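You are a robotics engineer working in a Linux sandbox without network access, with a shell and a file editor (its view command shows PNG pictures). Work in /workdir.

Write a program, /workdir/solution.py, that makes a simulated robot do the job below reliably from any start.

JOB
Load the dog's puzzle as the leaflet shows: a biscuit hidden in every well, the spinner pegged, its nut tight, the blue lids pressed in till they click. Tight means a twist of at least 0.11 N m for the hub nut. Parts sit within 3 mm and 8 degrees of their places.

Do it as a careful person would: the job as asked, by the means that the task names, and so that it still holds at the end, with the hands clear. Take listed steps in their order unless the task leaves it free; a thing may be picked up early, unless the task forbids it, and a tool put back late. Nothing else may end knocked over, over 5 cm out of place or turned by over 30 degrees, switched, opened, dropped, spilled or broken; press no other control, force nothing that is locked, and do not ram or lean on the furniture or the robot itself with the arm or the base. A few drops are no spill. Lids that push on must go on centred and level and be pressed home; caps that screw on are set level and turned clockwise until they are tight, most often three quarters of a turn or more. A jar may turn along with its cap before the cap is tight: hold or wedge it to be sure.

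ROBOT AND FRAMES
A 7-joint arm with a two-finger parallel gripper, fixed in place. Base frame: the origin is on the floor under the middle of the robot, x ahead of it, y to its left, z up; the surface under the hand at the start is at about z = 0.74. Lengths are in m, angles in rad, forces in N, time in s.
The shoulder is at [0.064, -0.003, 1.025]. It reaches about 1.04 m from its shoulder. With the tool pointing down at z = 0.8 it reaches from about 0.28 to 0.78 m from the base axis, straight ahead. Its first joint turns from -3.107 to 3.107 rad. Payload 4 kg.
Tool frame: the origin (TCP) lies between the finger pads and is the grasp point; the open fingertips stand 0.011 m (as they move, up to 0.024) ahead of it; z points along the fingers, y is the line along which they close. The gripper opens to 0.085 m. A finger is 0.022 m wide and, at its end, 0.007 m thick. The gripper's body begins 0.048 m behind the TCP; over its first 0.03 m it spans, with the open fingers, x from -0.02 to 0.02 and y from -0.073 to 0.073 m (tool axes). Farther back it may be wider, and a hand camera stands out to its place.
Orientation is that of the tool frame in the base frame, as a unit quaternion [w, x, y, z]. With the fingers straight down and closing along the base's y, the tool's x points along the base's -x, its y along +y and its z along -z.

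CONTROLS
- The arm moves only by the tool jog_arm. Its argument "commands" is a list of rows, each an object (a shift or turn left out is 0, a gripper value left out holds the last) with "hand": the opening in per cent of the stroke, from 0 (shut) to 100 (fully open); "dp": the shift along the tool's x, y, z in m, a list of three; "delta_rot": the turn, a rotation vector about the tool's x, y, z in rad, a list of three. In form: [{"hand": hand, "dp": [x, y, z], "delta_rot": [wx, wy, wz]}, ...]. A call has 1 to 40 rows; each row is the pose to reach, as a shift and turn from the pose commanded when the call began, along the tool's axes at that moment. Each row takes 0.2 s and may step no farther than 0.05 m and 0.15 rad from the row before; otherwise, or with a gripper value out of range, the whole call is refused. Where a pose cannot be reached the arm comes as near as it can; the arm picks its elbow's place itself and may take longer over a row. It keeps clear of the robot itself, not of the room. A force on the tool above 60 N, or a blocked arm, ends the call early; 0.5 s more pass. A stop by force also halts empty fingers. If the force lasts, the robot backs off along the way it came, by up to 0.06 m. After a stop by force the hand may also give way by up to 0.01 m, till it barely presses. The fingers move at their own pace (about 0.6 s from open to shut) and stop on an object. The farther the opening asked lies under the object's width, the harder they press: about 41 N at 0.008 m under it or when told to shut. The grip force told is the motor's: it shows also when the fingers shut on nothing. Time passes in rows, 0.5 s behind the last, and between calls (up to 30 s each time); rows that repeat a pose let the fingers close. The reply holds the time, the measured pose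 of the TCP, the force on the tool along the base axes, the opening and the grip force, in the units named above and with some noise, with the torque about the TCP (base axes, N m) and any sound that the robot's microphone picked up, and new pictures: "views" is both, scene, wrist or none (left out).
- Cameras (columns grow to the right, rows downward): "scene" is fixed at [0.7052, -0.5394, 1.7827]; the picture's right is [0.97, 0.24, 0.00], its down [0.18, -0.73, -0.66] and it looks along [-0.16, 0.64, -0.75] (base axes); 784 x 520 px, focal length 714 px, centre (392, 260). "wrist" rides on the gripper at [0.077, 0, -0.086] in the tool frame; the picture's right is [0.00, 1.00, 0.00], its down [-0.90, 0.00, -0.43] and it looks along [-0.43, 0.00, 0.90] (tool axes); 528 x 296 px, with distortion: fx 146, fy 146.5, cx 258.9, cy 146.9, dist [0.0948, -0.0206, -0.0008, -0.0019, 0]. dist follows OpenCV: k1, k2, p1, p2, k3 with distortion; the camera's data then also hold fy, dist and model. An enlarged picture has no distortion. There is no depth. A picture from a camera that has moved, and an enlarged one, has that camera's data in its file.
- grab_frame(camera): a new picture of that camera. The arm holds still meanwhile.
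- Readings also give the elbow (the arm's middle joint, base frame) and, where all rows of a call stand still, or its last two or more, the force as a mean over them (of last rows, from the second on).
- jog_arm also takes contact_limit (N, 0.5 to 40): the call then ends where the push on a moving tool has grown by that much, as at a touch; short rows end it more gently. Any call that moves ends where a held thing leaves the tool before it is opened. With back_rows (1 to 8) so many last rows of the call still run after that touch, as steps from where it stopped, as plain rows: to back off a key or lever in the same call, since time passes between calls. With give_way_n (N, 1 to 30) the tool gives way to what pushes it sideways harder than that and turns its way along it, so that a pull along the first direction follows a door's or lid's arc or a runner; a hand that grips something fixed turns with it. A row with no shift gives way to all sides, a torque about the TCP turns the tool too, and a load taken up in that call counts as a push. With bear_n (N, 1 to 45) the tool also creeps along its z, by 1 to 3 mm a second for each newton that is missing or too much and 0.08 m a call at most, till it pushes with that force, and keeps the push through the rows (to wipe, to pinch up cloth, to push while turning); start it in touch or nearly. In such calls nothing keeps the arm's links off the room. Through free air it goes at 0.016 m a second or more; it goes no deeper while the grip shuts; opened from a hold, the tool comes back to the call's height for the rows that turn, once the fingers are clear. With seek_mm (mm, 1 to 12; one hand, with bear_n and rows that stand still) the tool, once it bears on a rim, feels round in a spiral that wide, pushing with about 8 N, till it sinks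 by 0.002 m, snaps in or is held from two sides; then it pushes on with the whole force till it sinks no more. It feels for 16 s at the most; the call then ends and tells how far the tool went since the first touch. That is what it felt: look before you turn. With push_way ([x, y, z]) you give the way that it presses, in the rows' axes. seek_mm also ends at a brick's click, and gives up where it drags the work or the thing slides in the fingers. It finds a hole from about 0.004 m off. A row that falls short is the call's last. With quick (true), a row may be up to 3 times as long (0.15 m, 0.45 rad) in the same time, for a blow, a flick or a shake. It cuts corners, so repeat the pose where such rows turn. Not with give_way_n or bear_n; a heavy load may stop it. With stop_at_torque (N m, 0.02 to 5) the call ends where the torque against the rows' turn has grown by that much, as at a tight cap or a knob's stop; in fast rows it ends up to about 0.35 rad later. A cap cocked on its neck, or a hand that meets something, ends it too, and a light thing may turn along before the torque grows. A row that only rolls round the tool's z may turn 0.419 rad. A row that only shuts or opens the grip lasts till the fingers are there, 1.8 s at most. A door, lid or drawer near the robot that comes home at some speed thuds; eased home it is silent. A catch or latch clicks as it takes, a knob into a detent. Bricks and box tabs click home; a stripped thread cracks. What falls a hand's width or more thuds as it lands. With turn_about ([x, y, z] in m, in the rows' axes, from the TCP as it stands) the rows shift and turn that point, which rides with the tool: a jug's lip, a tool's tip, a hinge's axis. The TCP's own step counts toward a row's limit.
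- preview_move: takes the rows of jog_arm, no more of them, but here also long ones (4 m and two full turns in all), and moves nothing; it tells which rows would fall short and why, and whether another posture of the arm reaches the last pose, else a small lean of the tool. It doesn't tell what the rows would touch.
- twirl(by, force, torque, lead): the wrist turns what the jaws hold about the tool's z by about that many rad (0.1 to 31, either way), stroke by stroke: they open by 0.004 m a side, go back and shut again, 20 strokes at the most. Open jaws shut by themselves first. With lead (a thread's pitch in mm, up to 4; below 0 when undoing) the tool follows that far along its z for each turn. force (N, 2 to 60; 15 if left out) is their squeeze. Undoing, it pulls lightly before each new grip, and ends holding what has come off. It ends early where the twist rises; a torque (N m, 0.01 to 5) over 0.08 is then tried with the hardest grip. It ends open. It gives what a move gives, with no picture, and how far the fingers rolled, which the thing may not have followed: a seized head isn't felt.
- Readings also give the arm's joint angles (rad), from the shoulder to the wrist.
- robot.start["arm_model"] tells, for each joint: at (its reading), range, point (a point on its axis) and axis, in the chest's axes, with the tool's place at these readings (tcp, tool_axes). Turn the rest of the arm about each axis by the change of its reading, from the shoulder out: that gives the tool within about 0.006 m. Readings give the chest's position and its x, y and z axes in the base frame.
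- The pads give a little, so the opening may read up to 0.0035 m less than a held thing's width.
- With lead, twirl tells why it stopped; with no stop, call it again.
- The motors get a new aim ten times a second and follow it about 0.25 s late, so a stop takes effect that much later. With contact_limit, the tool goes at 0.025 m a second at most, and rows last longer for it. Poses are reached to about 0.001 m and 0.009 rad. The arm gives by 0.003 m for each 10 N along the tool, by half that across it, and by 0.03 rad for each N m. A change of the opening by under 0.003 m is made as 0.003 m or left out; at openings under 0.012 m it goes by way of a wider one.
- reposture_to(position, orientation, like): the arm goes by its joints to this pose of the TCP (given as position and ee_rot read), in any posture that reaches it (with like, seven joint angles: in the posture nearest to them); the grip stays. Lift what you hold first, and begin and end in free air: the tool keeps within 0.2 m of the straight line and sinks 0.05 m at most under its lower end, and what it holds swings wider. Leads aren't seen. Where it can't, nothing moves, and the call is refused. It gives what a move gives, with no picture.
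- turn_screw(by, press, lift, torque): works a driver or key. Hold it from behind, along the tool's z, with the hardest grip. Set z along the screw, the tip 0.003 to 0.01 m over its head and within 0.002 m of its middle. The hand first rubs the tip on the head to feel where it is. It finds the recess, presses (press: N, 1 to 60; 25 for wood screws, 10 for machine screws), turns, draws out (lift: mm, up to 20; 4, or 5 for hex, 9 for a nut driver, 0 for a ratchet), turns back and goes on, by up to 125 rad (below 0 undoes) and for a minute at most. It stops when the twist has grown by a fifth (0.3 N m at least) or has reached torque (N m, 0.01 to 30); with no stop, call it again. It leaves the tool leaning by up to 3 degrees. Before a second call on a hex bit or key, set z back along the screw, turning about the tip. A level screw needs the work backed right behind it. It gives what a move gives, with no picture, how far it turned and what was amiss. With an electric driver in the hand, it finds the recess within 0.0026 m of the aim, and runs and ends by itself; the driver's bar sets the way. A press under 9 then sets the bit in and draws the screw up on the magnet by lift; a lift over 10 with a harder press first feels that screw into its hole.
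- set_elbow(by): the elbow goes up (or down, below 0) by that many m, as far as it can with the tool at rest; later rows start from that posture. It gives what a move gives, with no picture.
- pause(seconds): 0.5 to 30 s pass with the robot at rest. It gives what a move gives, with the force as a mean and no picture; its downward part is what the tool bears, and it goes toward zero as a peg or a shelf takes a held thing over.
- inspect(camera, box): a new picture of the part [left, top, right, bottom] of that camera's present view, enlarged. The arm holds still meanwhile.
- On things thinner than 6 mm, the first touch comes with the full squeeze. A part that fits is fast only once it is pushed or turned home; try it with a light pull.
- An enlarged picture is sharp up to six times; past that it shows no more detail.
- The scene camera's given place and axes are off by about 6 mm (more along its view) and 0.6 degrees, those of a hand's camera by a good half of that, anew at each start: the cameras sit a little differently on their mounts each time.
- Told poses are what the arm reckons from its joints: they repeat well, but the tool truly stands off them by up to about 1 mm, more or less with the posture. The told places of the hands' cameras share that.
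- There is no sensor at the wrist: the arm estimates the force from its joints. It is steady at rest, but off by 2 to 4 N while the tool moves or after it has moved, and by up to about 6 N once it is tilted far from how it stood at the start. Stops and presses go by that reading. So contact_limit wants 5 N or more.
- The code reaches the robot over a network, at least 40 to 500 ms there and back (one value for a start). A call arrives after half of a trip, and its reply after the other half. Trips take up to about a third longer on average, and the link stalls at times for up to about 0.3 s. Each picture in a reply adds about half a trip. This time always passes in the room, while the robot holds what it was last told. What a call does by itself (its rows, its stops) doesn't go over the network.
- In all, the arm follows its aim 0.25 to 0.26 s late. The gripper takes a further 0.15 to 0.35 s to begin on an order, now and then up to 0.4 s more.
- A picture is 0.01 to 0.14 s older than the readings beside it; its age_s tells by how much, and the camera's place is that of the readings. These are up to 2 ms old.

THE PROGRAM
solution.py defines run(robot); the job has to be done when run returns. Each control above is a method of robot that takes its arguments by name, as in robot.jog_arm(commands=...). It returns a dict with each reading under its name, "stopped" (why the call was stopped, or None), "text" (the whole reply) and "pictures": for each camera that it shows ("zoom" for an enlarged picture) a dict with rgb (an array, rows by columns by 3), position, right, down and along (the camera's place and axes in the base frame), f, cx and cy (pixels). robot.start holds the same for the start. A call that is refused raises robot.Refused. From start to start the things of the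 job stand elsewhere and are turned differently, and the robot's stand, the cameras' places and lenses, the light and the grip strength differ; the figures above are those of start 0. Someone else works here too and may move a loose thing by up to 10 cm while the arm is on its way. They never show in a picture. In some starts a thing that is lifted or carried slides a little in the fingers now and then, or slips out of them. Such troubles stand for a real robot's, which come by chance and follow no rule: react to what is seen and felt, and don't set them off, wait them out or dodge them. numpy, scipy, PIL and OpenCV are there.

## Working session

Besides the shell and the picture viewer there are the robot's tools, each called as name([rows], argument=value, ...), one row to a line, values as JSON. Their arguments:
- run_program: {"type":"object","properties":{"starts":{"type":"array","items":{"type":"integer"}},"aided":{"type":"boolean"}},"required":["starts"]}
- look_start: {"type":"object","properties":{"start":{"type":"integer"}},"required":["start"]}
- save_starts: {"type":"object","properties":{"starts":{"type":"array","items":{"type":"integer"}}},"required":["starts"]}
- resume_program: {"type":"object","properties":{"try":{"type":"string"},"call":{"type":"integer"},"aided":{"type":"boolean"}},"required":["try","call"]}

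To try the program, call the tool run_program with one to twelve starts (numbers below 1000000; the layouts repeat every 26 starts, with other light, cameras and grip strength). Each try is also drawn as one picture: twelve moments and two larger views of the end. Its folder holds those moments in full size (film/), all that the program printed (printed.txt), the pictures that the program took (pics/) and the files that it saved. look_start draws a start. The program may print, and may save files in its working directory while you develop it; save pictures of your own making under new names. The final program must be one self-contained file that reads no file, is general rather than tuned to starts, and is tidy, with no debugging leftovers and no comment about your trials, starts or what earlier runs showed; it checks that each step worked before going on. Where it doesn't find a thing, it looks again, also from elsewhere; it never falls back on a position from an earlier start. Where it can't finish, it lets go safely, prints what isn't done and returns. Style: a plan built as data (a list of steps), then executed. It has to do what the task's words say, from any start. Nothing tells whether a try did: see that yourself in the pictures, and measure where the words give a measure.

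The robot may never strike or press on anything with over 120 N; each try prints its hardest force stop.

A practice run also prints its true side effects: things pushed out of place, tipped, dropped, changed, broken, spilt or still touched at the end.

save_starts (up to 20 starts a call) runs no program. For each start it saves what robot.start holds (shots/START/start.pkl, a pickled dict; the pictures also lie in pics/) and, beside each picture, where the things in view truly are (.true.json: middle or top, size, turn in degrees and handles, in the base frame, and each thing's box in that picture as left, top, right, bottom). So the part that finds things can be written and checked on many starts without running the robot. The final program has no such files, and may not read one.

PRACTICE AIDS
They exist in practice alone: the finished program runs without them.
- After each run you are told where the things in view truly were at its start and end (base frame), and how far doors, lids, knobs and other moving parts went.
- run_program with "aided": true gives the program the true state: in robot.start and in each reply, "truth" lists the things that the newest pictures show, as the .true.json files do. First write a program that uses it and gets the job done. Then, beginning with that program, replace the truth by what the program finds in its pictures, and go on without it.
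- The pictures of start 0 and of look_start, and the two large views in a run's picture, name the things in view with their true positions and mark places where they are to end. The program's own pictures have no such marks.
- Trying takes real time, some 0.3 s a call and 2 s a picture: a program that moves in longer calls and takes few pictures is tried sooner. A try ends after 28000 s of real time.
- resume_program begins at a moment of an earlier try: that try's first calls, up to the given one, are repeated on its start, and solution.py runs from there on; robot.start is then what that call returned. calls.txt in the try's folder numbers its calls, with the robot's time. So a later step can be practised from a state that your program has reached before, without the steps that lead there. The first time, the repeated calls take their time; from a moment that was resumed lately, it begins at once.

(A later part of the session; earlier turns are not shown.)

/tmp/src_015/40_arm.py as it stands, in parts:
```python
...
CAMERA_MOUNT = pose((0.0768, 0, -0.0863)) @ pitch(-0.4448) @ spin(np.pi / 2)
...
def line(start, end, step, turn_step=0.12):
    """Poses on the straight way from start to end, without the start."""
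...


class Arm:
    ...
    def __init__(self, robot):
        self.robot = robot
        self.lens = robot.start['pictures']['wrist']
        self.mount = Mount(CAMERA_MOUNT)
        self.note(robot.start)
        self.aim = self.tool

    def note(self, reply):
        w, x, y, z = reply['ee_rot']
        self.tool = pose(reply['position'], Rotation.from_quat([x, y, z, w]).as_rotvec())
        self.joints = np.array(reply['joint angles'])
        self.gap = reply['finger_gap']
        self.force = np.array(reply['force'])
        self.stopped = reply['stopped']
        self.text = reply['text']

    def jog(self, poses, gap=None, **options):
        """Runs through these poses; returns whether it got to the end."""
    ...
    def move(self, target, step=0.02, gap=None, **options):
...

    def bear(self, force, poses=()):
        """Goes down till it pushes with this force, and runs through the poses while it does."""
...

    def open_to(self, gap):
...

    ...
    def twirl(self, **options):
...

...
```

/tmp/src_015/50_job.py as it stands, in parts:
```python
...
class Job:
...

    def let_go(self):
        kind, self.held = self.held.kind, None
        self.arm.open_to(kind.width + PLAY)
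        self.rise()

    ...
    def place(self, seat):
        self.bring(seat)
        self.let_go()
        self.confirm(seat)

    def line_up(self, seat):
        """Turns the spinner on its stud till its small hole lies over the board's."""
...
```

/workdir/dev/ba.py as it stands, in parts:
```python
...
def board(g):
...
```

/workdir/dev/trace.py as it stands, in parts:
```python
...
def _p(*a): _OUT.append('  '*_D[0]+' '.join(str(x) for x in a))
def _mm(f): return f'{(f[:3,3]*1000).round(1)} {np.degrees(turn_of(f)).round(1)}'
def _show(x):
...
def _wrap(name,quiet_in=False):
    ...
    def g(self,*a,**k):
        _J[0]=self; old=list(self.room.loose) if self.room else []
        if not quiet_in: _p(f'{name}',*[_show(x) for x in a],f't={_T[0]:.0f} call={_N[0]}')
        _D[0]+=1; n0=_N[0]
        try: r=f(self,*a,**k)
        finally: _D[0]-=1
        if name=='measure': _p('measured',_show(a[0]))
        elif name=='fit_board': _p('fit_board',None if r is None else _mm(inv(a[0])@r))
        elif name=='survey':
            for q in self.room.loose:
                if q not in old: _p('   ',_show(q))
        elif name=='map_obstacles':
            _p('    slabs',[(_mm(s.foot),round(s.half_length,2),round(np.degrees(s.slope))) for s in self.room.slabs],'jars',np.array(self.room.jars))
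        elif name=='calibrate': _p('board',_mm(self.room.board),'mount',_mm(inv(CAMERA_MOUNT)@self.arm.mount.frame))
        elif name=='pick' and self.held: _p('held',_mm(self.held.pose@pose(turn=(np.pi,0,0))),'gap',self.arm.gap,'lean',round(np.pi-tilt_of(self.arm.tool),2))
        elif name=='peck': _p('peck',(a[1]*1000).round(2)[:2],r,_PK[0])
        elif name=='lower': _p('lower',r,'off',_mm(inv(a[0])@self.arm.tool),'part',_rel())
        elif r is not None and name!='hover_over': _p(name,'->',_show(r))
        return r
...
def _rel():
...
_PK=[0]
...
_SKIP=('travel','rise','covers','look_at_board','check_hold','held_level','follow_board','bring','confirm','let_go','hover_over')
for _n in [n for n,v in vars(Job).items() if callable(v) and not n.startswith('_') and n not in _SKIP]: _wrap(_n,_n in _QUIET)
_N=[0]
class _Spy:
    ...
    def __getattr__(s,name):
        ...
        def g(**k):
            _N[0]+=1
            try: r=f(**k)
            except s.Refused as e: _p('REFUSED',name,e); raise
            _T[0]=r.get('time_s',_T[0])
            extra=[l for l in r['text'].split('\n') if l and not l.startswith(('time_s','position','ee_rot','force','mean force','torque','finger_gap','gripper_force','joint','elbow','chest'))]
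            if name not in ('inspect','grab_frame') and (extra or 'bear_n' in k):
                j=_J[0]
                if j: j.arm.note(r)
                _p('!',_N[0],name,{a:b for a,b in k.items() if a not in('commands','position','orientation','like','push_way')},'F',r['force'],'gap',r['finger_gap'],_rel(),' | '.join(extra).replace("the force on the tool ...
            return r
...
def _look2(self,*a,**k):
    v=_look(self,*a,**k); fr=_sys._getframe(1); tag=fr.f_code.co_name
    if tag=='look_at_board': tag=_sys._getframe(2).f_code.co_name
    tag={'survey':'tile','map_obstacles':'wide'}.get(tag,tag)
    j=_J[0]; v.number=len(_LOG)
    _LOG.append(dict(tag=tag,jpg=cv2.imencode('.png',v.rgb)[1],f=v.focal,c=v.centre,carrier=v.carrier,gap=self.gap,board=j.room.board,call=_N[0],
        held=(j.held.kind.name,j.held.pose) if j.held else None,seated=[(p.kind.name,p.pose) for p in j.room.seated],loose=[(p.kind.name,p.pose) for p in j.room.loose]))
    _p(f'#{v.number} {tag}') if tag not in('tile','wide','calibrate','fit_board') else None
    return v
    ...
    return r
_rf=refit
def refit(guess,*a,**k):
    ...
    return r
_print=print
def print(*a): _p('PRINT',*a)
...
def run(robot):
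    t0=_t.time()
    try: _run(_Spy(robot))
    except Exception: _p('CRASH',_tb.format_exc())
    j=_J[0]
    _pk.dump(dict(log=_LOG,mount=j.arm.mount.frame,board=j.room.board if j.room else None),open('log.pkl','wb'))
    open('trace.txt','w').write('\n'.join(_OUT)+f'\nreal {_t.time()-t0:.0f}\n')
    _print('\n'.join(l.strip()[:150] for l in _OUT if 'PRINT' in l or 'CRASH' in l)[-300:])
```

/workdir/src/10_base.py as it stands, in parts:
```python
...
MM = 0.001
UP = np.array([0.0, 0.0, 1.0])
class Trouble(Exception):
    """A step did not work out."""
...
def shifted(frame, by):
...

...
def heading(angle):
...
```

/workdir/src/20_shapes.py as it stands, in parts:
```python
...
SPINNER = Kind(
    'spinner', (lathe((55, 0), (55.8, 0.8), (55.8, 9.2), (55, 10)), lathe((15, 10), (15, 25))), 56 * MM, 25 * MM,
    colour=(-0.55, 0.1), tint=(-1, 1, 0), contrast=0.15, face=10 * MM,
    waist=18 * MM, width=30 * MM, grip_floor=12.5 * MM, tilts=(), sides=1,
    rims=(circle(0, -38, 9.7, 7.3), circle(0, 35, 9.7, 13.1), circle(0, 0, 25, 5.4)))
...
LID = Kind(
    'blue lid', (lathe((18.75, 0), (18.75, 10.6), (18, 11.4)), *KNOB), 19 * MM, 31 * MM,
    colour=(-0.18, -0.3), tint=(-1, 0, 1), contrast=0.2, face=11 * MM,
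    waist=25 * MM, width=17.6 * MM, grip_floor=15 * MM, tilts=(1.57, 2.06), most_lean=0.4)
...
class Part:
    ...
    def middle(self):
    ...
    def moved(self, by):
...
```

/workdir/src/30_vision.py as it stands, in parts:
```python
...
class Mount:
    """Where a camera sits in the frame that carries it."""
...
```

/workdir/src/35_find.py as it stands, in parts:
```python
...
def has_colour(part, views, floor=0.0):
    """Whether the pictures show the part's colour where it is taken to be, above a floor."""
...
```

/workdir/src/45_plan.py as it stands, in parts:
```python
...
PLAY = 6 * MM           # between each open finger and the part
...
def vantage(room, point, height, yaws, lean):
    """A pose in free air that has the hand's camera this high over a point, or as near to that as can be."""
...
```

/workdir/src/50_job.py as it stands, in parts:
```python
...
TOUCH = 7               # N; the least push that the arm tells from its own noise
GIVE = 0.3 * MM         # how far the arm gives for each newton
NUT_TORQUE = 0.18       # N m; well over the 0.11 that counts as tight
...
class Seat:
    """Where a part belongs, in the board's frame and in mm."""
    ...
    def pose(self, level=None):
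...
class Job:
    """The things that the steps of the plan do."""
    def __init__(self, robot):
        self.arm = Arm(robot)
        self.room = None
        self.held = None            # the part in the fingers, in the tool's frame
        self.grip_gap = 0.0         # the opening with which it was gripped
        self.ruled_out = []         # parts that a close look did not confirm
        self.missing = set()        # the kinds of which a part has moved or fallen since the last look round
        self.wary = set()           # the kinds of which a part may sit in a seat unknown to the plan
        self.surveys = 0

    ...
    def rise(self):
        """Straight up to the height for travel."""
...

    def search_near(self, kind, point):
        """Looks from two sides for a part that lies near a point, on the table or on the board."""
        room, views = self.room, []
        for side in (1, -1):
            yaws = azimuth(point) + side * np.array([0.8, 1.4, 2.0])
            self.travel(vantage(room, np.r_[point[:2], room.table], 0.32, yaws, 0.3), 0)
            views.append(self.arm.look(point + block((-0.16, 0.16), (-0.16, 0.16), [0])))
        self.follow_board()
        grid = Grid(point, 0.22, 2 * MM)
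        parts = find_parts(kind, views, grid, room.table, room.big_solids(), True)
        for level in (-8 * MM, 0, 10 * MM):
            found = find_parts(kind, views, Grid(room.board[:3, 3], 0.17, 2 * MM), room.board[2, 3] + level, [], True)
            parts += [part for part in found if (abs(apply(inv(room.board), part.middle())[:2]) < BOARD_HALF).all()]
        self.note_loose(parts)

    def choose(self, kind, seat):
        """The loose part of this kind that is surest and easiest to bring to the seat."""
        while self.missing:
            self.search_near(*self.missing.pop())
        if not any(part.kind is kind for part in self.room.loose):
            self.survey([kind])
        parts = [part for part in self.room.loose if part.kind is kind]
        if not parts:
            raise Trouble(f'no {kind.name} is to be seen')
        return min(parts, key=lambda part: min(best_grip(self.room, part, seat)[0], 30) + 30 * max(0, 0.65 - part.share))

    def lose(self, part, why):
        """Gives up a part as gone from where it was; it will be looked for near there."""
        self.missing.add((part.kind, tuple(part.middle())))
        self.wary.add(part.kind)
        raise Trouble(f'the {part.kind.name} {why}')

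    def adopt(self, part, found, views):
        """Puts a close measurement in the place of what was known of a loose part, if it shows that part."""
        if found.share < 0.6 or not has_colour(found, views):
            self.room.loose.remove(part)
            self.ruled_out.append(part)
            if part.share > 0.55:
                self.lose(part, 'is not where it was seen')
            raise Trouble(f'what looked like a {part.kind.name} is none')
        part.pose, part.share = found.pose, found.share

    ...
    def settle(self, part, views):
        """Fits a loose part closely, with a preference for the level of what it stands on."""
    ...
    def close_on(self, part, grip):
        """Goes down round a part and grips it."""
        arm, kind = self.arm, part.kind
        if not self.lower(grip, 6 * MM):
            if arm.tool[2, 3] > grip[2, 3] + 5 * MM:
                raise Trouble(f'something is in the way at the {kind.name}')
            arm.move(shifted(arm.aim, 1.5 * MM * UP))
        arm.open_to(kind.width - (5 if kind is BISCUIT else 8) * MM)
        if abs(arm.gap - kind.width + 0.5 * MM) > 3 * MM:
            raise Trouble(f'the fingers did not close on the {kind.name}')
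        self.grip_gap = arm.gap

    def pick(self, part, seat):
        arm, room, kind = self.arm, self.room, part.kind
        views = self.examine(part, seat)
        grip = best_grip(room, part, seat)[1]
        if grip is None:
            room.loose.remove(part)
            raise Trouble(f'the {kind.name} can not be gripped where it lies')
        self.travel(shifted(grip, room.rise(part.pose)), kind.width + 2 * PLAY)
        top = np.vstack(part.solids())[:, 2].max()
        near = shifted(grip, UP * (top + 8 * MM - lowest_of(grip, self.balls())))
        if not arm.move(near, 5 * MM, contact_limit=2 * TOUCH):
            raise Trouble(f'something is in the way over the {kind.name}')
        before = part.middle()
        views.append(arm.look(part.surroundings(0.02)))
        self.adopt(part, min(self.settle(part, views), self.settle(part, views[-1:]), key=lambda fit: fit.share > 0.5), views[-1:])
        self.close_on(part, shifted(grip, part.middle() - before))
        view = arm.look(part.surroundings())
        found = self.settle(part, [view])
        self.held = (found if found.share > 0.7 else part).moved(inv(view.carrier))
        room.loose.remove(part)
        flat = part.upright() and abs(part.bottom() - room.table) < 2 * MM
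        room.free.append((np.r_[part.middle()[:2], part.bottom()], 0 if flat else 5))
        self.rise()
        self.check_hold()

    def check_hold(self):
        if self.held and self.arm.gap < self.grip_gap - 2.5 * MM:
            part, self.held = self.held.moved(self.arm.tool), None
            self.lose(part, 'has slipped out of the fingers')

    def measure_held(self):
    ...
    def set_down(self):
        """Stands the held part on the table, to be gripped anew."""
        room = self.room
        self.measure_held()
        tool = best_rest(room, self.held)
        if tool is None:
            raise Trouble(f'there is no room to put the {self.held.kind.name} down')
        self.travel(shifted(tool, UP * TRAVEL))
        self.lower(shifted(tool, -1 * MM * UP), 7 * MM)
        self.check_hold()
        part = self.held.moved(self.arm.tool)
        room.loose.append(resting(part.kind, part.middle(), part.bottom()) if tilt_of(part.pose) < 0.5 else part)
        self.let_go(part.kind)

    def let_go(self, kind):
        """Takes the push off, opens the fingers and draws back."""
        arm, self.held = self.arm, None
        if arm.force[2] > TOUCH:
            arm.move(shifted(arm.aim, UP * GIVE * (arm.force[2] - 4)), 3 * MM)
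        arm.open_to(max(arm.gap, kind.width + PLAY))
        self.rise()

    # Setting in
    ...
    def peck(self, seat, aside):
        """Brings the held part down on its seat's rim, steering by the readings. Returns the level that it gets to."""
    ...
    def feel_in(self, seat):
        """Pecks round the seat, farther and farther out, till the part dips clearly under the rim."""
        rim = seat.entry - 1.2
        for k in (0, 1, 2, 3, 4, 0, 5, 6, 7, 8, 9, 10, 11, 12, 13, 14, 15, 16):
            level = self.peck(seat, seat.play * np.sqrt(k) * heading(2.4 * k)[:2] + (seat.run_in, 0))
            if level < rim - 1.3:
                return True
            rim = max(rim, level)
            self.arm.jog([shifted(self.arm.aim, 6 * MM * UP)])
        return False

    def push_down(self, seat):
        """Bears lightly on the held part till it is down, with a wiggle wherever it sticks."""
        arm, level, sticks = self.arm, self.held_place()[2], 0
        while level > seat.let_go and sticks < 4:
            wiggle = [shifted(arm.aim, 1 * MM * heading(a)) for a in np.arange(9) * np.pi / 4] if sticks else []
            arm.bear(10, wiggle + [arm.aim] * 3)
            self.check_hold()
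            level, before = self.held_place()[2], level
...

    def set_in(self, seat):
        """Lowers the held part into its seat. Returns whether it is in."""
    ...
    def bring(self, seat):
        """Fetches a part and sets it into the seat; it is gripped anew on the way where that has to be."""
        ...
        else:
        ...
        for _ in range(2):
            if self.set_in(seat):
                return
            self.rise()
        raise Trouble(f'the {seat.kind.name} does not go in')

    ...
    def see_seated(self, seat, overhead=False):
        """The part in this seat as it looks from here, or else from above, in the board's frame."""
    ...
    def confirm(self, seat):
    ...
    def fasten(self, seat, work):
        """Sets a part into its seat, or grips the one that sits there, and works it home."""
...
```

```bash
                and seat.level - 3.5 < part.pose[2, 3] / MM < max(levels) + 3.5
                and has_colour(found, views, min(floor, apply(found.pose, kind.height * UP)[2]))):
            room.seated[seat] = part
            room.loose = [other for other in room.loose if not other.is_at(found)]
            return part
        room.seated.pop(seat, None)
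        return None if overhead or kind is SPINNER else self.see_seated(seat, True)

    def confirm(self, seat):
        part = self.see_seated(seat)
        if part is None:
            self.lose(Part(seat.kind, self.room.board @ seat.pose(0)), 'is not in its seat')
        if part.pose[2, 3] / MM > seat.level + 3:
            raise Trouble(f'the {seat.kind.name} stands too high')

    def found_in(self, seat):
        """Whether a part sits in the seat already, as it may after a mishap."""
        return self.held is None and seat.kind in self.wary and self.see_seated(seat, True) is not None

    # The steps

    def place(self, seat):
        if not self.found_in(seat):
            self.bring(seat)
            self.let_go(seat.kind)
            self.confirm(seat)

    def regrip(self, seat, grip=None):
        """Grips a part that sits in its seat."""
        room = self.room
        part = room.seated[seat].moved(room.board)
        grip = best_grip(room, part, leans=LEANS[abs(LEANS) < part.kind.most_lean])[1] if grip is None else grip
        if grip is None:
            raise Trouble(f'the {part.kind.name} is out of reach')
        self.travel(shifted(grip, room.rise(part.pose)), part.kind.width + 2 * PLAY)
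        before = room.board
        if not self.follow_board():
            raise Trouble('the board has moved')
        self.close_on(part, room.board @ inv(before) @ grip)

    def line_up(self, seat):
        """Turns the spinner on its stud till its small hole lies over the board's."""
        arm, room = self.arm, self.room
        for _ in range(5):
            if seat not in room.seated:
                self.confirm(seat)
            turn = -yaw_of(room.seated[seat].pose)
            if abs(turn) < 0.025:
                return
            hub = room.board @ seat.pose()
            turns = [hub @ spin(share * turn) @ inv(hub) for share in np.linspace(0, 1, int(abs(turn) / 0.1) + 3)]
            grips = [grip_at(Part(SPINNER, hub), yaw, lean) for yaw in YAWS for lean in (0, 0.15)]
            costs = sum(room.costs([by @ grip for grip in grips], SPINNER.width + PLAY, room.rise(hub), Part(SPINNER, hub))
                        for by in turns)
            if costs.min() == np.inf:
                raise Trouble('the spinner is out of reach')
            self.regrip(seat, grips[costs.argmin()])
            hub = room.board @ seat.pose()
            arm.jog([hub @ spin(share * turn) @ inv(hub) @ arm.aim for share in np.r_[np.linspace(0, 1, len(turns)), 1, 1]])
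            self.let_go(SPINNER)
            self.confirm(seat)
        raise Trouble('the spinner does not line up')

    def fasten(self, seat, work):
        """Sets a part into its seat, or grips the one that sits there, and works it home."""
        if self.found_in(seat):
            self.regrip(seat)
        else:
            self.bring(seat)
        self.held = None
        self.wary.add(seat.kind)
        work(self)
        self.let_go(seat.kind)
        self.confirm(seat)

    def screw_tight(self):
        for _ in range(7):
            self.arm.twirl(by=12, force=20, torque=NUT_TORQUE, lead=1.0)
            if 'torque asked for' in self.arm.text:
                return
            if 'nothing' in self.arm.text:
                break
        raise Trouble('the nut does not get tight')

    def press_home(self):
        arm = self.arm
        for force in (15, 25, 35, 45, 45):
            arm.bear(force)
            if 'snap' in arm.text or 'click' in arm.text:
                return
        raise Trouble('the lid does not click')

    def recover(self, kind):
        """After a mishap: frees the hand and takes it up."""
        if self.room is None:
            return
        if self.held is None:
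            self.let_go(kind or BISCUIT)
        else:
            self.check_hold()
            self.rise()
            self.set_down()

    def stand_back(self):
        home = self.room.home
        self.travel(tool_pose(home, azimuth(home) + np.clip(self.arm.joints[6], -2.5, 2.5)))


E
cat > src/60_run.py <<'E'
# ----------------------------------------------------------------------------------------------------------- plan

@dataclass(frozen=True)
class Step:
    what: str
    action: object
    arguments: tuple = ()
    attempts: int = 8


def make_plan():
    """The leaflet's steps, in its order."""
    def biscuits(wells, level, where):
        return [Step(f'put a biscuit into {where} well {number}', Job.place, (Seat(BISCUIT, well, level, 0, 1),))
                for number, well in enumerate(wells, 1)]

    spinner = Seat(SPINNER, STUD, 0, 25.5, 2, play=0.28)
    return [
        Step('find the board', Job.find_board),
        Step('measure the board', Job.calibrate),
        Step('find the wall, the leaflet and the jars', Job.map_obstacles),
        Step('look the table over', Job.survey),
        *biscuits(SPINNER_WELLS, -16, 'spinner'),
        Step('put the spinner on its stud', Job.place, (spinner,)),
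        Step('line the spinner up', Job.line_up, (spinner,)),
        Step('peg the spinner', Job.place, (Seat(PEG, PEG_HOLE, -16.3, 9.5, -14.5),)),
        Step('screw the nut on tight', Job.fasten, (Seat(NUT, STUD, 25.5, 35, 33.8), Job.screw_tight)),
        *biscuits(TRACK_WELLS, -24, 'track'),
        *[Step(f'cover track well {number} with a slider', Job.place, (Seat(SLIDER, well, -8, 0, -6, run_in=run_in),))
          for number, (well, run_in) in enumerate(zip(TRACK_WELLS, (4, -4)), 1)],
        *biscuits(LID_WELLS, -24, 'lid'),
        *[Step(f'press blue lid {number} in', Job.fasten, (Seat(LID, well, -8, 0, -1.2), Job.press_home))
          for number, well in enumerate(LID_WELLS, 1)],
        Step('take the hand away', Job.stand_back),
    ]


def carry_out(job, step, refused):
    """Tries a step till it has worked; returns whether it has."""
    for _ in range(step.attempts):
        try:
            step.action(job, *step.arguments)
            return True
        except (Trouble, refused) as trouble:
            print(f'{step.what}: {trouble}')
        with suppress(Trouble, refused):
            job.recover()
    return False


def run(robot):
    job, plan = Job(robot), make_plan()
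    while plan and carry_out(job, plan[0], robot.Refused):
        plan.pop(0)
    print('Not done: ' + '; '.join(step.what for step in plan) if plan else 'The puzzle is loaded.')
E
python - <<'E'
p='/workdir/src/10_base.py'; s=open(p).read()
s=s.replace("from dataclasses import","from contextlib import suppress\nfrom dataclasses import")
s=s.replace('''def apart(a, b):''','''def level_at(frame, z):
    """A level pose at height z with the place and the turn that frame has from above."""
    return pose([*frame[:2, 3], z], (0, 0, yaw_of(frame)))


def apart(a, b):''')
s=s.replace('''def wrap(angle, period=2 * np.pi):
    return (angle + period / 2) % period - period / 2


''','')
open(p,'w').write(s)
p='/workdir/src/45_plan.py'; s=open(p).read()
s=s.replace('''    def big_solids(self):''','''    def level_under(self, part):
        """The height of what a part stands on: the table's or the board's if it is near that."""
        levels = np.array([self.table, self.board[2, 3]])
        level = levels[abs(levels - part.bottom()).argmin()]
        return level if abs(level - part.bottom()) < 3 * MM else max(part.bottom(), self.table)

    def big_solids(self):''')
open(p,'w').write(s)
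E
grep -n 'wrap(' src/*
```

```text
(no output)
```

```bash
cd /workdir && grep -A22 '^screw_on' runs/015*/trace.txt | grep -v refit | cut -c1-260; grep -A30 '^place peg' runs/015*/trace.txt | grep -E 'peck|!|held' | cut -c1-200;  grep -A30 '^place spinner' runs/015*/trace.txt | grep -E 'peck|!|held' | cut -c1-200; sed -n '/^screw_on/,/^place/p' runs/015*/trace.txt | grep twirl | cut -c1-420
```

```text
screw_on nut@(-72, 0) t=289 call=182
  choose -> <nut [402.4 283.7 738.6] [-0.   0.  69.7] 0.93>
  pick <nut [402.4 283.7 738.6] [-0.   0.  69.7] 0.93> [447.2 428.3 806.5] [ -0.   -0.  -46.5] t=289 call=182
      #48 measure
    measured <nut [402.5 283.7 739.3] [-0.  -0.  13.3] 0.82>
      #49 measure
    measured <nut [401.8 283.3 737.3] [ 0.  -0.  14.1] 0.74>
    lower True off [0.2 0.3 0.1] [ 0.1  0.  -0. ] part 
    #50 pick
  held [-0.4  0.4 28.8] [-0.1 -0.1 30.3] gap 0.03 lean 0.0
  set_in nut@(-72, 0) t=310 call=195
      #51 measure_held
  held [ 0.2  0.3 53.3] [ 0.2  0.1 20.1] gap 0.0208 lean 0.0
      #45 measure_held
    measure_held -> True
    peck [0. 0.] False [-72.2 -37.9   8.3] [-0.   0.1 79.8] F [ 1.1 -0.8  5.6]
    peck [-0.37  0.34] False [-72.8 -37.    9.3] [ 0.1 -0.1 79.8] F [2.5 0.3 6.2]
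    peck [ 0.06 -0.7 ] True [-72.1 -39.5   5.9] [-0.   0.1 79.8] F [3.4 0.9 0.7]
      ! 177 jog_arm {'bear_n': 10} F [4.1, 0.3, 1.2] gap 0.0208 [-71.9 -39.   -5.2] [-0.  -0.1 79.8] 
      ! 178 jog_arm {'bear_n': 10} F [3.4, -0.5, 2.1] gap 0.0208 [-72.2 -39.  -12. ] [-0.  -0.1 79.8] 
      ! 179 jog_arm {'bear_n': 10} F [3.1, -0.9, 5.4] gap 0.0208 [-72.3 -38.6 -16.7] [ 0.1 -0.  79.8] 
  held [-0.   0.1 36.5] [  0.2  -0.  123.9] gap 0.0292 lean 0.0
      #36 measure_held
    measure_held -> True
    peck [0. 0.] True [-71.4   0.1  23. ] [-0.1 -0.1  0.1] F [1.9 0.3 1.2]
      ! 117 jog_arm {'bear_n': 10} F [2.5, -0.1, 0.8] gap 0.0292 [-71.7   0.1  15.9] [-0.1 -0.1  0.1] 
      ! 118 jog_arm {'bear_n': 10} F [2.3, -0.3, 0.8] gap 0.0292 [-72.1  -0.2   7.8] [-0.1 -0.1  0.1] 
      ! 119 jog_arm {'bear_n': 10} F [2.3, -0.9, 0.1] gap 0.0292 [-72.3   0.4   1. ] [-0.1 -0.1  0.1] 
  ! 207 twirl {'by': 12, 'force': 20, 'torque': 0.18, 'lead': 1.0} F [1.6, -2.0, 2.2] gap 0.0447 [-72.9   1.4  29.8] [  0.1  -0.5 -87. ] fingers rolled: 12.008 | strokes: 5
  ! 208 twirl {'by': 12, 'force': 20, 'torque': 0.18, 'lead': 1.0} F [2.4, -0.1, 1.5] gap 0.0447 [-72.8   1.3  29.1] [ -0.1  -0.2 -54.9] fingers rolled: 12.008 | strokes: 5
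  ! 209 twirl {'by': 12, 'force': 20, 'torque': 0.18, 'lead': 1.0} F [2.2, -0.5, 0.8] gap 0.0447 [-72.6   1.   27.9] [  0.2  -0.6 -22.4] fingers rolled: 12.008 | strokes: 5
  ! 210 twirl {'by': 12, 'force': 20, 'torque': 0.18, 'lead': 1.0} F [1.9, -0.9, 1.4] gap 0.0447 [-72.4   1.   27.8] [ -0.7  -0.7 -39.1] fingers rolled: 4.224 | strokes: 4 | stopped: the twist at the wrist rose to the torque asked for
```

```bash
cd /workdir && sed -n '/^screw_on/,/^place/p' runs/015*/trace.txt | grep -E 'peck|bear|see_seated' | cut -c1-200
python - <<'E'
p='/workdir/src/50_job.py'; s=open(p).read()
def rep(a,b):
    global s
    assert s.count(a)==1,(a,s.count(a))
    s=s.replace(a,b)
rep("""        self.grip_gap = 0.0         # the opening with which it was gripped
""","""        self.grip_gap = 0.0         # the opening at which the fingers last closed; 0 once they have let go
""")
rep("""        self.missing = set()        # the kinds of which a part has moved or fallen since the last look round
        self.wary = set()           # the kinds of which a part may sit in a seat unknown to the plan
""","""        self.missing = []           # parts that have moved or fallen from there and are still to be looked for
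        self.strays = set()         # the kinds of which a part may have fallen into a seat
""")
rep("""        while self.missing:
            self.search_near(*self.missing.pop())
""","""        while self.missing:
            self.search_near(self.missing.pop())
""")
rep('''    def search_near(self, kind, point):
        """Looks from two sides for a part that lies near a point, on the table or on the board."""
        room, views = self.room, []
''','''    def search_near(self, lost):
        """Looks from two sides for a part near where it was lost, on the table or on the board."""
        room, kind, point, views = self.room, lost.kind, np.r_[lost.middle()[:2], self.room.table], []
''')
rep("vantage(room, np.r_[point[:2], room.table], 0.32, yaws, 0.3)","vantage(room, point, 0.32, yaws, 0.3)")
rep("""        self.missing.add((part.kind, tuple(part.middle())))
        self.wary.add(part.kind)
""","""        self.missing.append(part)
""")
rep("""        if found.share < 0.6 or not has_colour(found, views):
""","""        newest = refit(found, views[-1:], 1 * MM, 0.1 * MM, 0.002)
        if found.share < 0.6 or newest.share < 0.5 or not has_colour(found, views[-1:]):
""")
rep("self.adopt(part, min(self.settle(part, views), self.settle(part, views[-1:]), key=lambda fit: fit.share > 0.5), views[-1:])","self.adopt(part, self.settle(part, views), views)")
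rep("""        if abs(arm.gap - kind.width + 0.5 * MM) > 3 * MM:
            raise Trouble(f'the fingers did not close on the {kind.name}')
        self.grip_gap = arm.gap
""","""        self.grip_gap = arm.gap
        if abs(arm.gap - kind.width + 0.5 * MM) > 3 * MM:
            raise Trouble(f'the fingers did not close on the {kind.name}')
""")
rep("""            part, self.held = self.held.moved(self.arm.tool), None
""","""            part, self.held = self.held.moved(self.arm.tool), None
            self.strays.add(part.kind)
""")
rep("        self.let_go(part.kind)\n","        self.let_go()\n")
rep("    def let_go(self, kind):","    def let_go(self):")
rep("""        if arm.force[2] > TOUCH:
            arm.move(shifted(arm.aim, UP * GIVE * (arm.force[2] - 4)), 3 * MM)
        arm.open_to(max(arm.gap, kind.width + PLAY))
        self.rise()
""","""        if self.grip_gap:
            if arm.force[2] > TOUCH:
                arm.move(shifted(arm.aim, UP * GIVE * (arm.force[2] - 4)), 3 * MM)
            arm.open_to(max(arm.gap, self.grip_gap + PLAY))
            self.grip_gap = 0.0
        self.rise()
""")
old=s[s.index("        rim = seat.entry - 1.2\n"):s.index("    def push_down(")]
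rep(old,"""        rim, levels = seat.entry - 1.2, {}
        for fresh in range(18):
            k = next((k for k, level in levels.items() if level < rim - DIP), fresh)
            levels[k] = self.peck(seat, seat.play * np.sqrt(k) * heading(2.4 * k)[:2] + (seat.run_in, 0))
            if levels[k] < rim - DIP:
                return True
            rim = max(rim, levels[k])
            self.arm.jog([shifted(self.arm.aim, 6 * MM * UP)])
        return False

""")
rep("GIVE = 0.3","DIP = 1.3               # mm; a part that gets this much lower than on the rim has gone in\nGIVE = 0.3")
rep("""            if self.set_in(seat):
                return
""","""            if self.set_in(seat):
                room.seated[seat] = Part(seat.kind, seat.pose())
                return
""")
old=s[s.index("    def confirm(self"):s.index("    # The steps")]
rep(old,'''    def confirm(self, seat):
        if self.see_seated(seat) is None:
            self.lose(Part(seat.kind, self.room.board @ seat.pose(0)), 'is not in its seat')

    def found_in(self, seat):
        """Whether a part sits in the seat already: one that was put there, or one that has fallen in."""
        likely = seat in self.room.seated or seat.kind in self.strays
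        return likely and self.held is None and self.see_seated(seat, True) is not None

''')
rep("""            self.let_go(seat.kind)
            self.confirm(seat)

    def regrip""","""            self.let_go()
            self.confirm(seat)

    def regrip""")
rep("self.let_go(SPINNER)","self.let_go()")
old=s[s.index("    def fasten(self"):s.index("    def stand_back")]
rep(old,'''    def fasten(self, seat, work):
        """Sets a part into its seat, or grips the one that sits there, and works it home."""
        clicks = self.arm.clicks
        if self.found_in(seat):
            self.regrip(seat)
        else:
            self.bring(seat)
        self.held = None
        if self.arm.clicks == clicks:
            work(self)
        self.let_go()
        part = self.see_seated(seat)
        self.room.seated[seat] = part or Part(seat.kind, seat.pose())
        if part and part.pose[2, 3] / MM > seat.level + 3:
            raise Trouble(f'the {seat.kind.name} stands too high')

    def screw_tight(self):
        for _ in range(5):
            self.arm.twirl(by=12, force=20, torque=NUT_TORQUE, lead=1.0)
            if 'torque asked for' in self.arm.text:
                return
            if 'nothing' in self.arm.text:
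                break
        raise Trouble('the nut does not get tight')

    def press_home(self):
        arm, clicks = self.arm, self.arm.clicks
        for force in (15, 25, 35, 45, 45):
            arm.bear(force)
            if arm.clicks > clicks:
                return
        arm.move(shifted(arm.aim, -UP * GIVE * (53 - arm.force[2])), 1 * MM)
        if arm.clicks == clicks:
            raise Trouble('the lid does not click')

    def recover(self):
        """After a mishap: frees the hand and takes it up."""
        if self.held:
            self.check_hold()
            self.rise()
            self.set_down()
        elif self.room:
            self.let_go()

''')
open(p,'w').write(s)
p='/workdir/src/40_arm.py'; s=open(p).read()
rep("""        self.mount = Mount(CAMERA_MOUNT)
""","""        self.mount = Mount(CAMERA_MOUNT)
        self.clicks = 0
""")
rep("""        self.text = reply['text']
""","""        self.text = reply['text']
        self.clicks += any(line.startswith('heard') and ('snap' in line or 'click' in line) for line in self.text.splitlines())
""")
open(p,'w').write(s)
p='/workdir/src/60_run.py'; s=open(p).read()
rep("Seat(LID, well, -8, 0, -1.2)","Seat(LID, well, -8, 0, -2.5)")
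open(p,'w').write(s)

p='/workdir/dev/trace.py'; s=open(p).read()
rep("elif name=='survey':","elif name in('survey','search_near'):")
rep("elif name=='measure': _p('measured',_show(a[0]))","elif name=='adopt': _p('adopt',_show(a[1]),_true(a[1]))") if "elif name=='measure'" in s else rep("if name=='measure': _p('measured',_show(a[0]))","if name=='adopt': _p('adopt',_show(a[1]),_true(a[1]))")
rep("elif name=='peck': _p('peck',(a[1]*1000).round(2)[:2],r,_PK[0])","elif name=='peck': _p('peck',a[1].round(2),_rel(),'F',self.arm.force)\n        elif name=='measure_held': _p('measure_held ->',r,_mm(self.held.pose@pose(turn=(np.pi,0,0))),round(self.held.share,2),_true(self.held.moved(self.arm.tool)))\n        elif name=='see_seated': _p('see_seated ->',_show(r),_true(r.moved(self.room.board)) if r else '')")
old=s[s.index("_PK=[0]"):s.index("for _n in [n for n,v")]
rep(old,'''_TR=[None]
_NM={'dog biscuit':'biscuit','spinner lid':'spinner','lock peg':'peg','square slider':'slider','hub nut':'nut','pop lid':'blue lid'}
def _true(part):
    if not _TR[0]: return ''
    ts=_TR[0]['things'] if isinstance(_TR[0],dict) else _TR[0]
    c=[t for t in ts if _NM.get(t['name'])==part.kind.name and 'centre' in t]
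    if not c: return 'true: none'
    t=min(c,key=lambda t:norm(np.array(t['centre'])-part.middle()))
    return f"true-est {((np.array(t['centre'])-part.middle())*1000).round(1)} tilt {t.get('tilt')}"
_QUIET=('peck','push_down','adopt','fit_board','lower','measure_held','see_seated','choose','feel_in','found_in')
_SKIP=('travel','rise','covers','look_at_board','check_hold','held_place','follow_board','bring','confirm','let_go','hover_over','balls','go_over','note_loose','lose','examine','settle','close_on','found_in','push_down')
''')
rep("            _T[0]=r.get('time_s',_T[0])\n","            _T[0]=r.get('time_s',_T[0])\n            if r.get('truth'): _TR[0]=r['truth']\n")
rep("                if j: j.arm.note(r)\n","                if j: c=j.arm.clicks; j.arm.note(r); j.arm.clicks=c\n")
rep("seated=[(p.kind.name,p.pose) for p in j.room.seated]","seated=[(p.kind.name,p.pose) for p in j.room.seated.values()],truth=_TR[0]")
old=s[s.index("_rf=refit"):s.index("_print=print")]
rep(old,'''_fs=find_slide
def find_slide(held,view):
    r=_fs(held,view); _p('slide',_mm(inv(held.pose)@r.pose),round(r.share,2)); return r
_ad=Job.adopt
def _ad2(self,part,found,views):
    try: return _ad(self,part,found,views)
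    except Trouble: _p('rejected',_show(found),'colour',has_colour(found,views[-1:]),_true(found)); raise
Job.adopt=_ad2
''')
rep("if 'PRINT' in l or 'CRASH' in l)[-300:])","if 'PRINT' in l or 'CRASH' in l)[-200:])")
open(p,'w').write(s)
E
cat > dev/tr.sh <<'E'
#!/bin/bash
# short trace of a run
grep -v -E '^ *#[0-9]+ |adopt|choose|^ *pick |measure_held -> True|lower True|fit_board \[|^ *set_in|^ *slide |feel_in -> True|^    <|bear_n.: 10' /workdir/runs/$1*/trace.txt | cut -c1-${2:-200}
E
python dev/build.py dev/trace.py && python -c "import solution" && grep -n "heard" runs/015*/trace.txt | cut -c1-50,120-200 | head -5
```

```text
    peck [0. 0.] True [-72.6   0.8  33. ] [-0.   0.1 60. ] F [ 2.2 -0.5  0.8]
    #53 see_seated
    #55 see_seated
  see_seated -> <nut [-71.8  -0.1  26.9] [ 0.   0.  21.8] 0.73>
588:  ! 734 jog_arm {'bear_n': 35} F [-5.2, -7.3, 
612:  ! 764 jog_arm {'bear_n': 25} F [-5.3, -6.0, 
```

run_program(starts=[3,5,10,0], aided=true)

```text
start 3: the program ran to its end; ended at 1066 s after 583 calls; force stops 0; side effects: none; picture: runs/016_start3/film.png
truly, at the start (base frame, m): dog puzzle board middle [0.628, 0.444, 0.774], turned -39.0 degrees; dog biscuit middle [0.554, 0.655, 0.747], turned -30.0 degrees; dog biscuit middle [0.382, 0.618, 0.753], turned -15.0 degrees; dog biscuit middle [0.321, 0.461, 0.753], turned 161.0 degrees; dog biscuit middle [0.43, 0.74, 0.747], turned 24.0 degrees; dog biscuit middle [0.532, 0.331, 0.747], turned -11.0 degrees; dog biscuit middle [0.213, 0.519, 0.747], turned 138.0 degrees; dog biscuit middle [0.339, 0.508, 0.753], turned -44.0 degrees; spinner lid middle [0.845, 0.313, 0.752], turned 156.0 degrees; lock peg middle [0.388, 0.363, 0.761], turned -170.0 degrees; square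 slider middle [0.642, 0.139, 0.755], turned -1.0 degrees; square slider middle [0.686, 0.085, 0.755], turned 40.0 degrees; hub nut middle [0.493, 0.218, 0.748], turned -140.0 degrees; pop lid middle [0.418, 0.412, 0.755], turned -16.0 degrees; pop lid middle [0.7, 0.186, 0.755], turned -71.0 degrees; pop lid middle [0.575, 0.181, 0.755], turned 22.0 degrees
truly, at the end (base frame, m): dog puzzle board middle [0.629, 0.444, 0.774], turned -39.0 degrees; dog biscuit middle [0.691, 0.342, 0.756], turned 142.0 degrees; dog biscuit middle [0.653, 0.373, 0.756], turned -24.0 degrees; spinner lid middle [0.574, 0.49, 0.787], turned -39.0 degrees; lock peg middle [0.549, 0.46, 0.779], turned -177.0 degrees; square slider middle [0.733, 0.412, 0.782], turned 52.0 degrees; square slider middle [0.677, 0.458, 0.782], turned 51.0 degrees; hub nut middle [0.573, 0.489, 0.808], turned 14.0 degrees; pop lid middle [0.418, 0.412, 0.755], turned -16.0 degrees; pop lid middle [0.7, 0.186, 0.755], turned -71.0 degrees; pop lid middle [0.618, 0.402, 0.782], turned 43.0 degrees; leaflet middle [0.806, 0.624, 0.873], turned -44.0 degrees; serving slate middle [0.366, 0.572, 0.743], turned -45.0 degrees; bean jar middle [0.919, 0.184, 0.797], turned -45.0 degrees; glass weight middle [0.856, 0.099, 0.754], turned -45.0 degrees; green jar lid middle [0.778, 0.028, 0.754], turned 45.0 degrees
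ck
PRINT press blue lid 1 in: the lid does not click
PRINT press blue lid 1 in: the lid does not click
PRINT Not done: press blue lid 1 in; press blue lid 2 in; press blue lid 3 in; take the hand away

start 5: the program ran to its end; ended at 939 s after 408 calls; force stops 0; side effects: none; picture: runs/016_start5/film.png
truly, at the start (base frame, m): dog puzzle board middle [0.512, 0.332, 0.774], turned -51.0 degrees; dog biscuit middle [0.352, 0.233, 0.747], turned -154.0 degrees; dog biscuit middle [0.438, 0.521, 0.747], turned 114.0 degrees; dog biscuit middle [0.169, 0.366, 0.747], turned 105.0 degrees; dog biscuit middle [0.237, 0.382, 0.753], turned -177.0 degrees; dog biscuit middle [0.222, 0.507, 0.747], turned -154.0 degrees; dog biscuit middle [0.391, 0.619, 0.747], turned 11.0 degrees; dog biscuit middle [0.445, 0.651, 0.747], turned -100.0 degrees; spinner lid middle [0.838, 0.197, 0.752], turned 125.0 degrees; lock peg middle [0.615, -0.123, 0.761], turned -104.0 degrees; square slider middle [0.697, 0.132, 0.755], turned 110.0 degrees; square slider middle [0.674, -0.025, 0.755], turned 111.0 degrees; hub nut middle [0.778, 0.071, 0.748], turned 151.0 degrees; pop lid middle [0.381, 0.127, 0.755], turned 178.0 degrees; pop lid middle [0.52, 0.056, 0.755], turned 134.0 degrees; pop lid middle [0.49, 0.145, 0.755], turned -179.0 degrees
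truly, at the end (base frame, m): dog puzzle board middle [0.512, 0.332, 0.774], turned -51.0 degrees; dog biscuit middle [0.438, 0.521, 0.747], turned 114.0 degrees; dog biscuit middle [0.169, 0.366, 0.747], turned 105.0 degrees; dog biscuit middle [0.222, 0.507, 0.747], turned -154.0 degrees; dog biscuit middle [0.391, 0.619, 0.747], turned 11.0 degrees; dog biscuit middle [0.445, 0.651, 0.747], turned -100.0 degrees; spinner lid middle [0.467, 0.388, 0.787], turned -51.0 degrees; lock peg middle [0.437, 0.364, 0.779], turned -35.0 degrees; square slider middle [0.697, 0.132, 0.755], turned 110.0 degrees; square slider middle [0.674, -0.025, 0.755], turned 111.0 degrees; hub nut middle [0.311, 0.305, 0.748], turned -104.0 degrees; pop lid middle [0.381, 0.127, 0.755], turned 178.0 degrees; pop lid middle [0.52, 0.056, 0.755], turned 134.0 degrees; pop lid middle [0.49, 0.145, 0.755], turned -179.0 degrees; serving slate middle [0.304, 0.445, 0.743], turned -45.0 degrees; leaflet middle [0.684, 0.49, 0.873], turned -40.0 degrees
he nut on tight: the nut is not where it was seen
PRINT Not done: screw the nut on tight; put a biscuit into track well 1; put a biscuit into track well 2; cover track well 1 with a slider; cover trac

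start 10: the program ran to its end; ended at 462 s after 267 calls; force stops 0; side effects: none; picture: runs/016_start10/film.png
truly, at the start (base frame, m): dog puzzle board middle [0.504, 0.271, 0.774], turned -43.0 degrees; dog biscuit middle [0.36, 0.391, 0.752], turned -139.0 degrees; dog biscuit middle [0.239, 0.51, 0.747], turned -161.0 degrees; dog biscuit middle [0.251, 0.279, 0.747], turned 31.0 degrees; dog biscuit middle [0.483, 0.511, 0.747], turned -55.0 degrees; dog biscuit middle [0.37, 0.583, 0.747], turned -46.0 degrees; dog biscuit middle [0.401, 0.459, 0.753], turned -39.0 degrees; dog biscuit middle [0.149, 0.395, 0.747], turned -163.0 degrees; spinner lid middle [0.783, 0.164, 0.752], turned -7.0 degrees; lock peg middle [0.581, -0.042, 0.761], turned -6.0 degrees; square slider middle [0.41, 0.162, 0.755], turned -126.0 degrees; square slider middle [0.677, -0.033, 0.755], turned -140.0 degrees; hub nut middle [0.467, 0.056, 0.748], turned -140.0 degrees; pop lid middle [0.634, 0.133, 0.755], turned 26.0 degrees; pop lid middle [0.342, 0.205, 0.755], turned -56.0 degrees; pop lid middle [0.595, 0.056, 0.755], turned -87.0 degrees
truly, at the end (base frame, m): dog puzzle board middle [0.504, 0.271, 0.774], turned -43.0 degrees; dog biscuit middle [0.36, 0.391, 0.752], turned -139.0 degrees; dog biscuit middle [0.239, 0.51, 0.747], turned -161.0 degrees; dog biscuit middle [0.37, 0.583, 0.747], turned -46.0 degrees; dog biscuit middle [0.401, 0.459, 0.753], turned -39.0 degrees; dog biscuit middle [0.149, 0.395, 0.747], turned -163.0 degrees; spinner lid middle [0.452, 0.321, 0.787], turned -43.0 degrees; lock peg middle [0.581, -0.042, 0.761], turned -6.0 degrees; square slider middle [0.41, 0.162, 0.755], turned -126.0 degrees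; square slider middle [0.677, -0.033, 0.755], turned -140.0 degrees; hub nut middle [0.467, 0.056, 0.748], turned -140.0 degrees; pop lid middle [0.634, 0.133, 0.755], turned 26.0 degrees; pop lid middle [0.342, 0.205, 0.755], turned -56.0 degrees; pop lid middle [0.595, 0.056, 0.755], turned -87.0 degrees; serving slate middle [0.304, 0.445, 0.743], turned -45.0 degrees; leaflet middle [0.685, 0.514, 0.873], turned -48.0 degrees
the spinner on its stud: no spinner is to be seen
PRINT Not done: put the spinner on its stud; line the spinner up; peg the spinner; screw the nut on tight; put a biscuit into track well 1; put a bisc

start 0: the program ran to its end; ended at 1721 s after 830 calls; force stops 0; side effects: none; picture: runs/016_start0/film.png
truly, at the start (base frame, m): dog puzzle board middle [0.543, 0.39, 0.774], turned 140.0 degrees; dog biscuit middle [0.174, 0.429, 0.747], turned 36.0 degrees; dog biscuit middle [0.412, 0.284, 0.747], turned 138.0 degrees; dog biscuit middle [0.378, 0.496, 0.751], turned -134.0 degrees; dog biscuit middle [0.234, 0.412, 0.747], turned 149.0 degrees; dog biscuit middle [0.251, 0.503, 0.753], turned 18.0 degrees; dog biscuit middle [0.379, 0.635, 0.753], turned 10.0 degrees; dog biscuit middle [0.42, 0.345, 0.747], turned -129.0 degrees; spinner lid middle [0.797, 0.258, 0.752], turned 150.0 degrees; lock peg middle [0.49, 0.253, 0.761], turned -168.0 degrees; square slider middle [0.354, 0.384, 0.755], turned -117.0 degrees; square slider middle [0.649, 0.148, 0.755], turned 168.0 degrees; hub nut middle [0.563, 0.134, 0.748], turned -145.0 degrees; pop lid middle [0.354, 0.252, 0.755], turned -84.0 degrees; pop lid middle [0.264, 0.36, 0.755], turned 42.0 degrees; pop lid middle [0.582, 0.002, 0.755],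 turned -130.0 degrees
truly, at the end (base frame, m): dog puzzle board middle [0.543, 0.39, 0.774], turned 140.0 degrees; dog biscuit middle [0.374, 0.408, 0.752], turned -2.0 degrees; dog biscuit middle [0.437, 0.428, 0.756], turned 153.0 degrees; dog biscuit middle [0.378, 0.496, 0.751], turned -134.0 degrees; dog biscuit middle [0.5, 0.376, 0.756], turned -120.0 degrees; spinner lid middle [0.598, 0.343, 0.787], turned 140.0 degrees; lock peg middle [0.622, 0.372, 0.779], turned -167.0 degrees; square slider middle [0.354, 0.384, 0.756], turned -118.0 degrees; square slider middle [0.495, 0.255, 0.756], turned 166.0 degrees; hub nut middle [0.598, 0.343, 0.808], turned -128.0 degrees; pop lid middle [0.354, 0.252, 0.755], turned -84.0 degrees; pop lid middle [0.264, 0.36, 0.755], turned 42.0 degrees; pop lid middle [0.582, 0.002, 0.755], turned -130.0 degrees; serving slate middle [0.321, 0.543, 0.743], turned -55.0 degrees; leaflet middle [0.659, 0.583, 0.873], turned -44.0 degrees; green jar lid middle [0.707, -0.043, 0.754], turned 45.0 degrees
h a slider: no grip brings the slider to its seat
PRINT Not done: cover track well 1 with a slider; cover track well 2 with a slider; put a biscuit into lid well 1; put a biscuit into lid well 2; put
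```

```bash
cd /workdir; ls runs | tail -4; tail -qn1 runs/016*/trace.txt
```

```text
016_start0
016_start10
016_start3
016_start5
real 1769
real 389
real 1308
real 834
```

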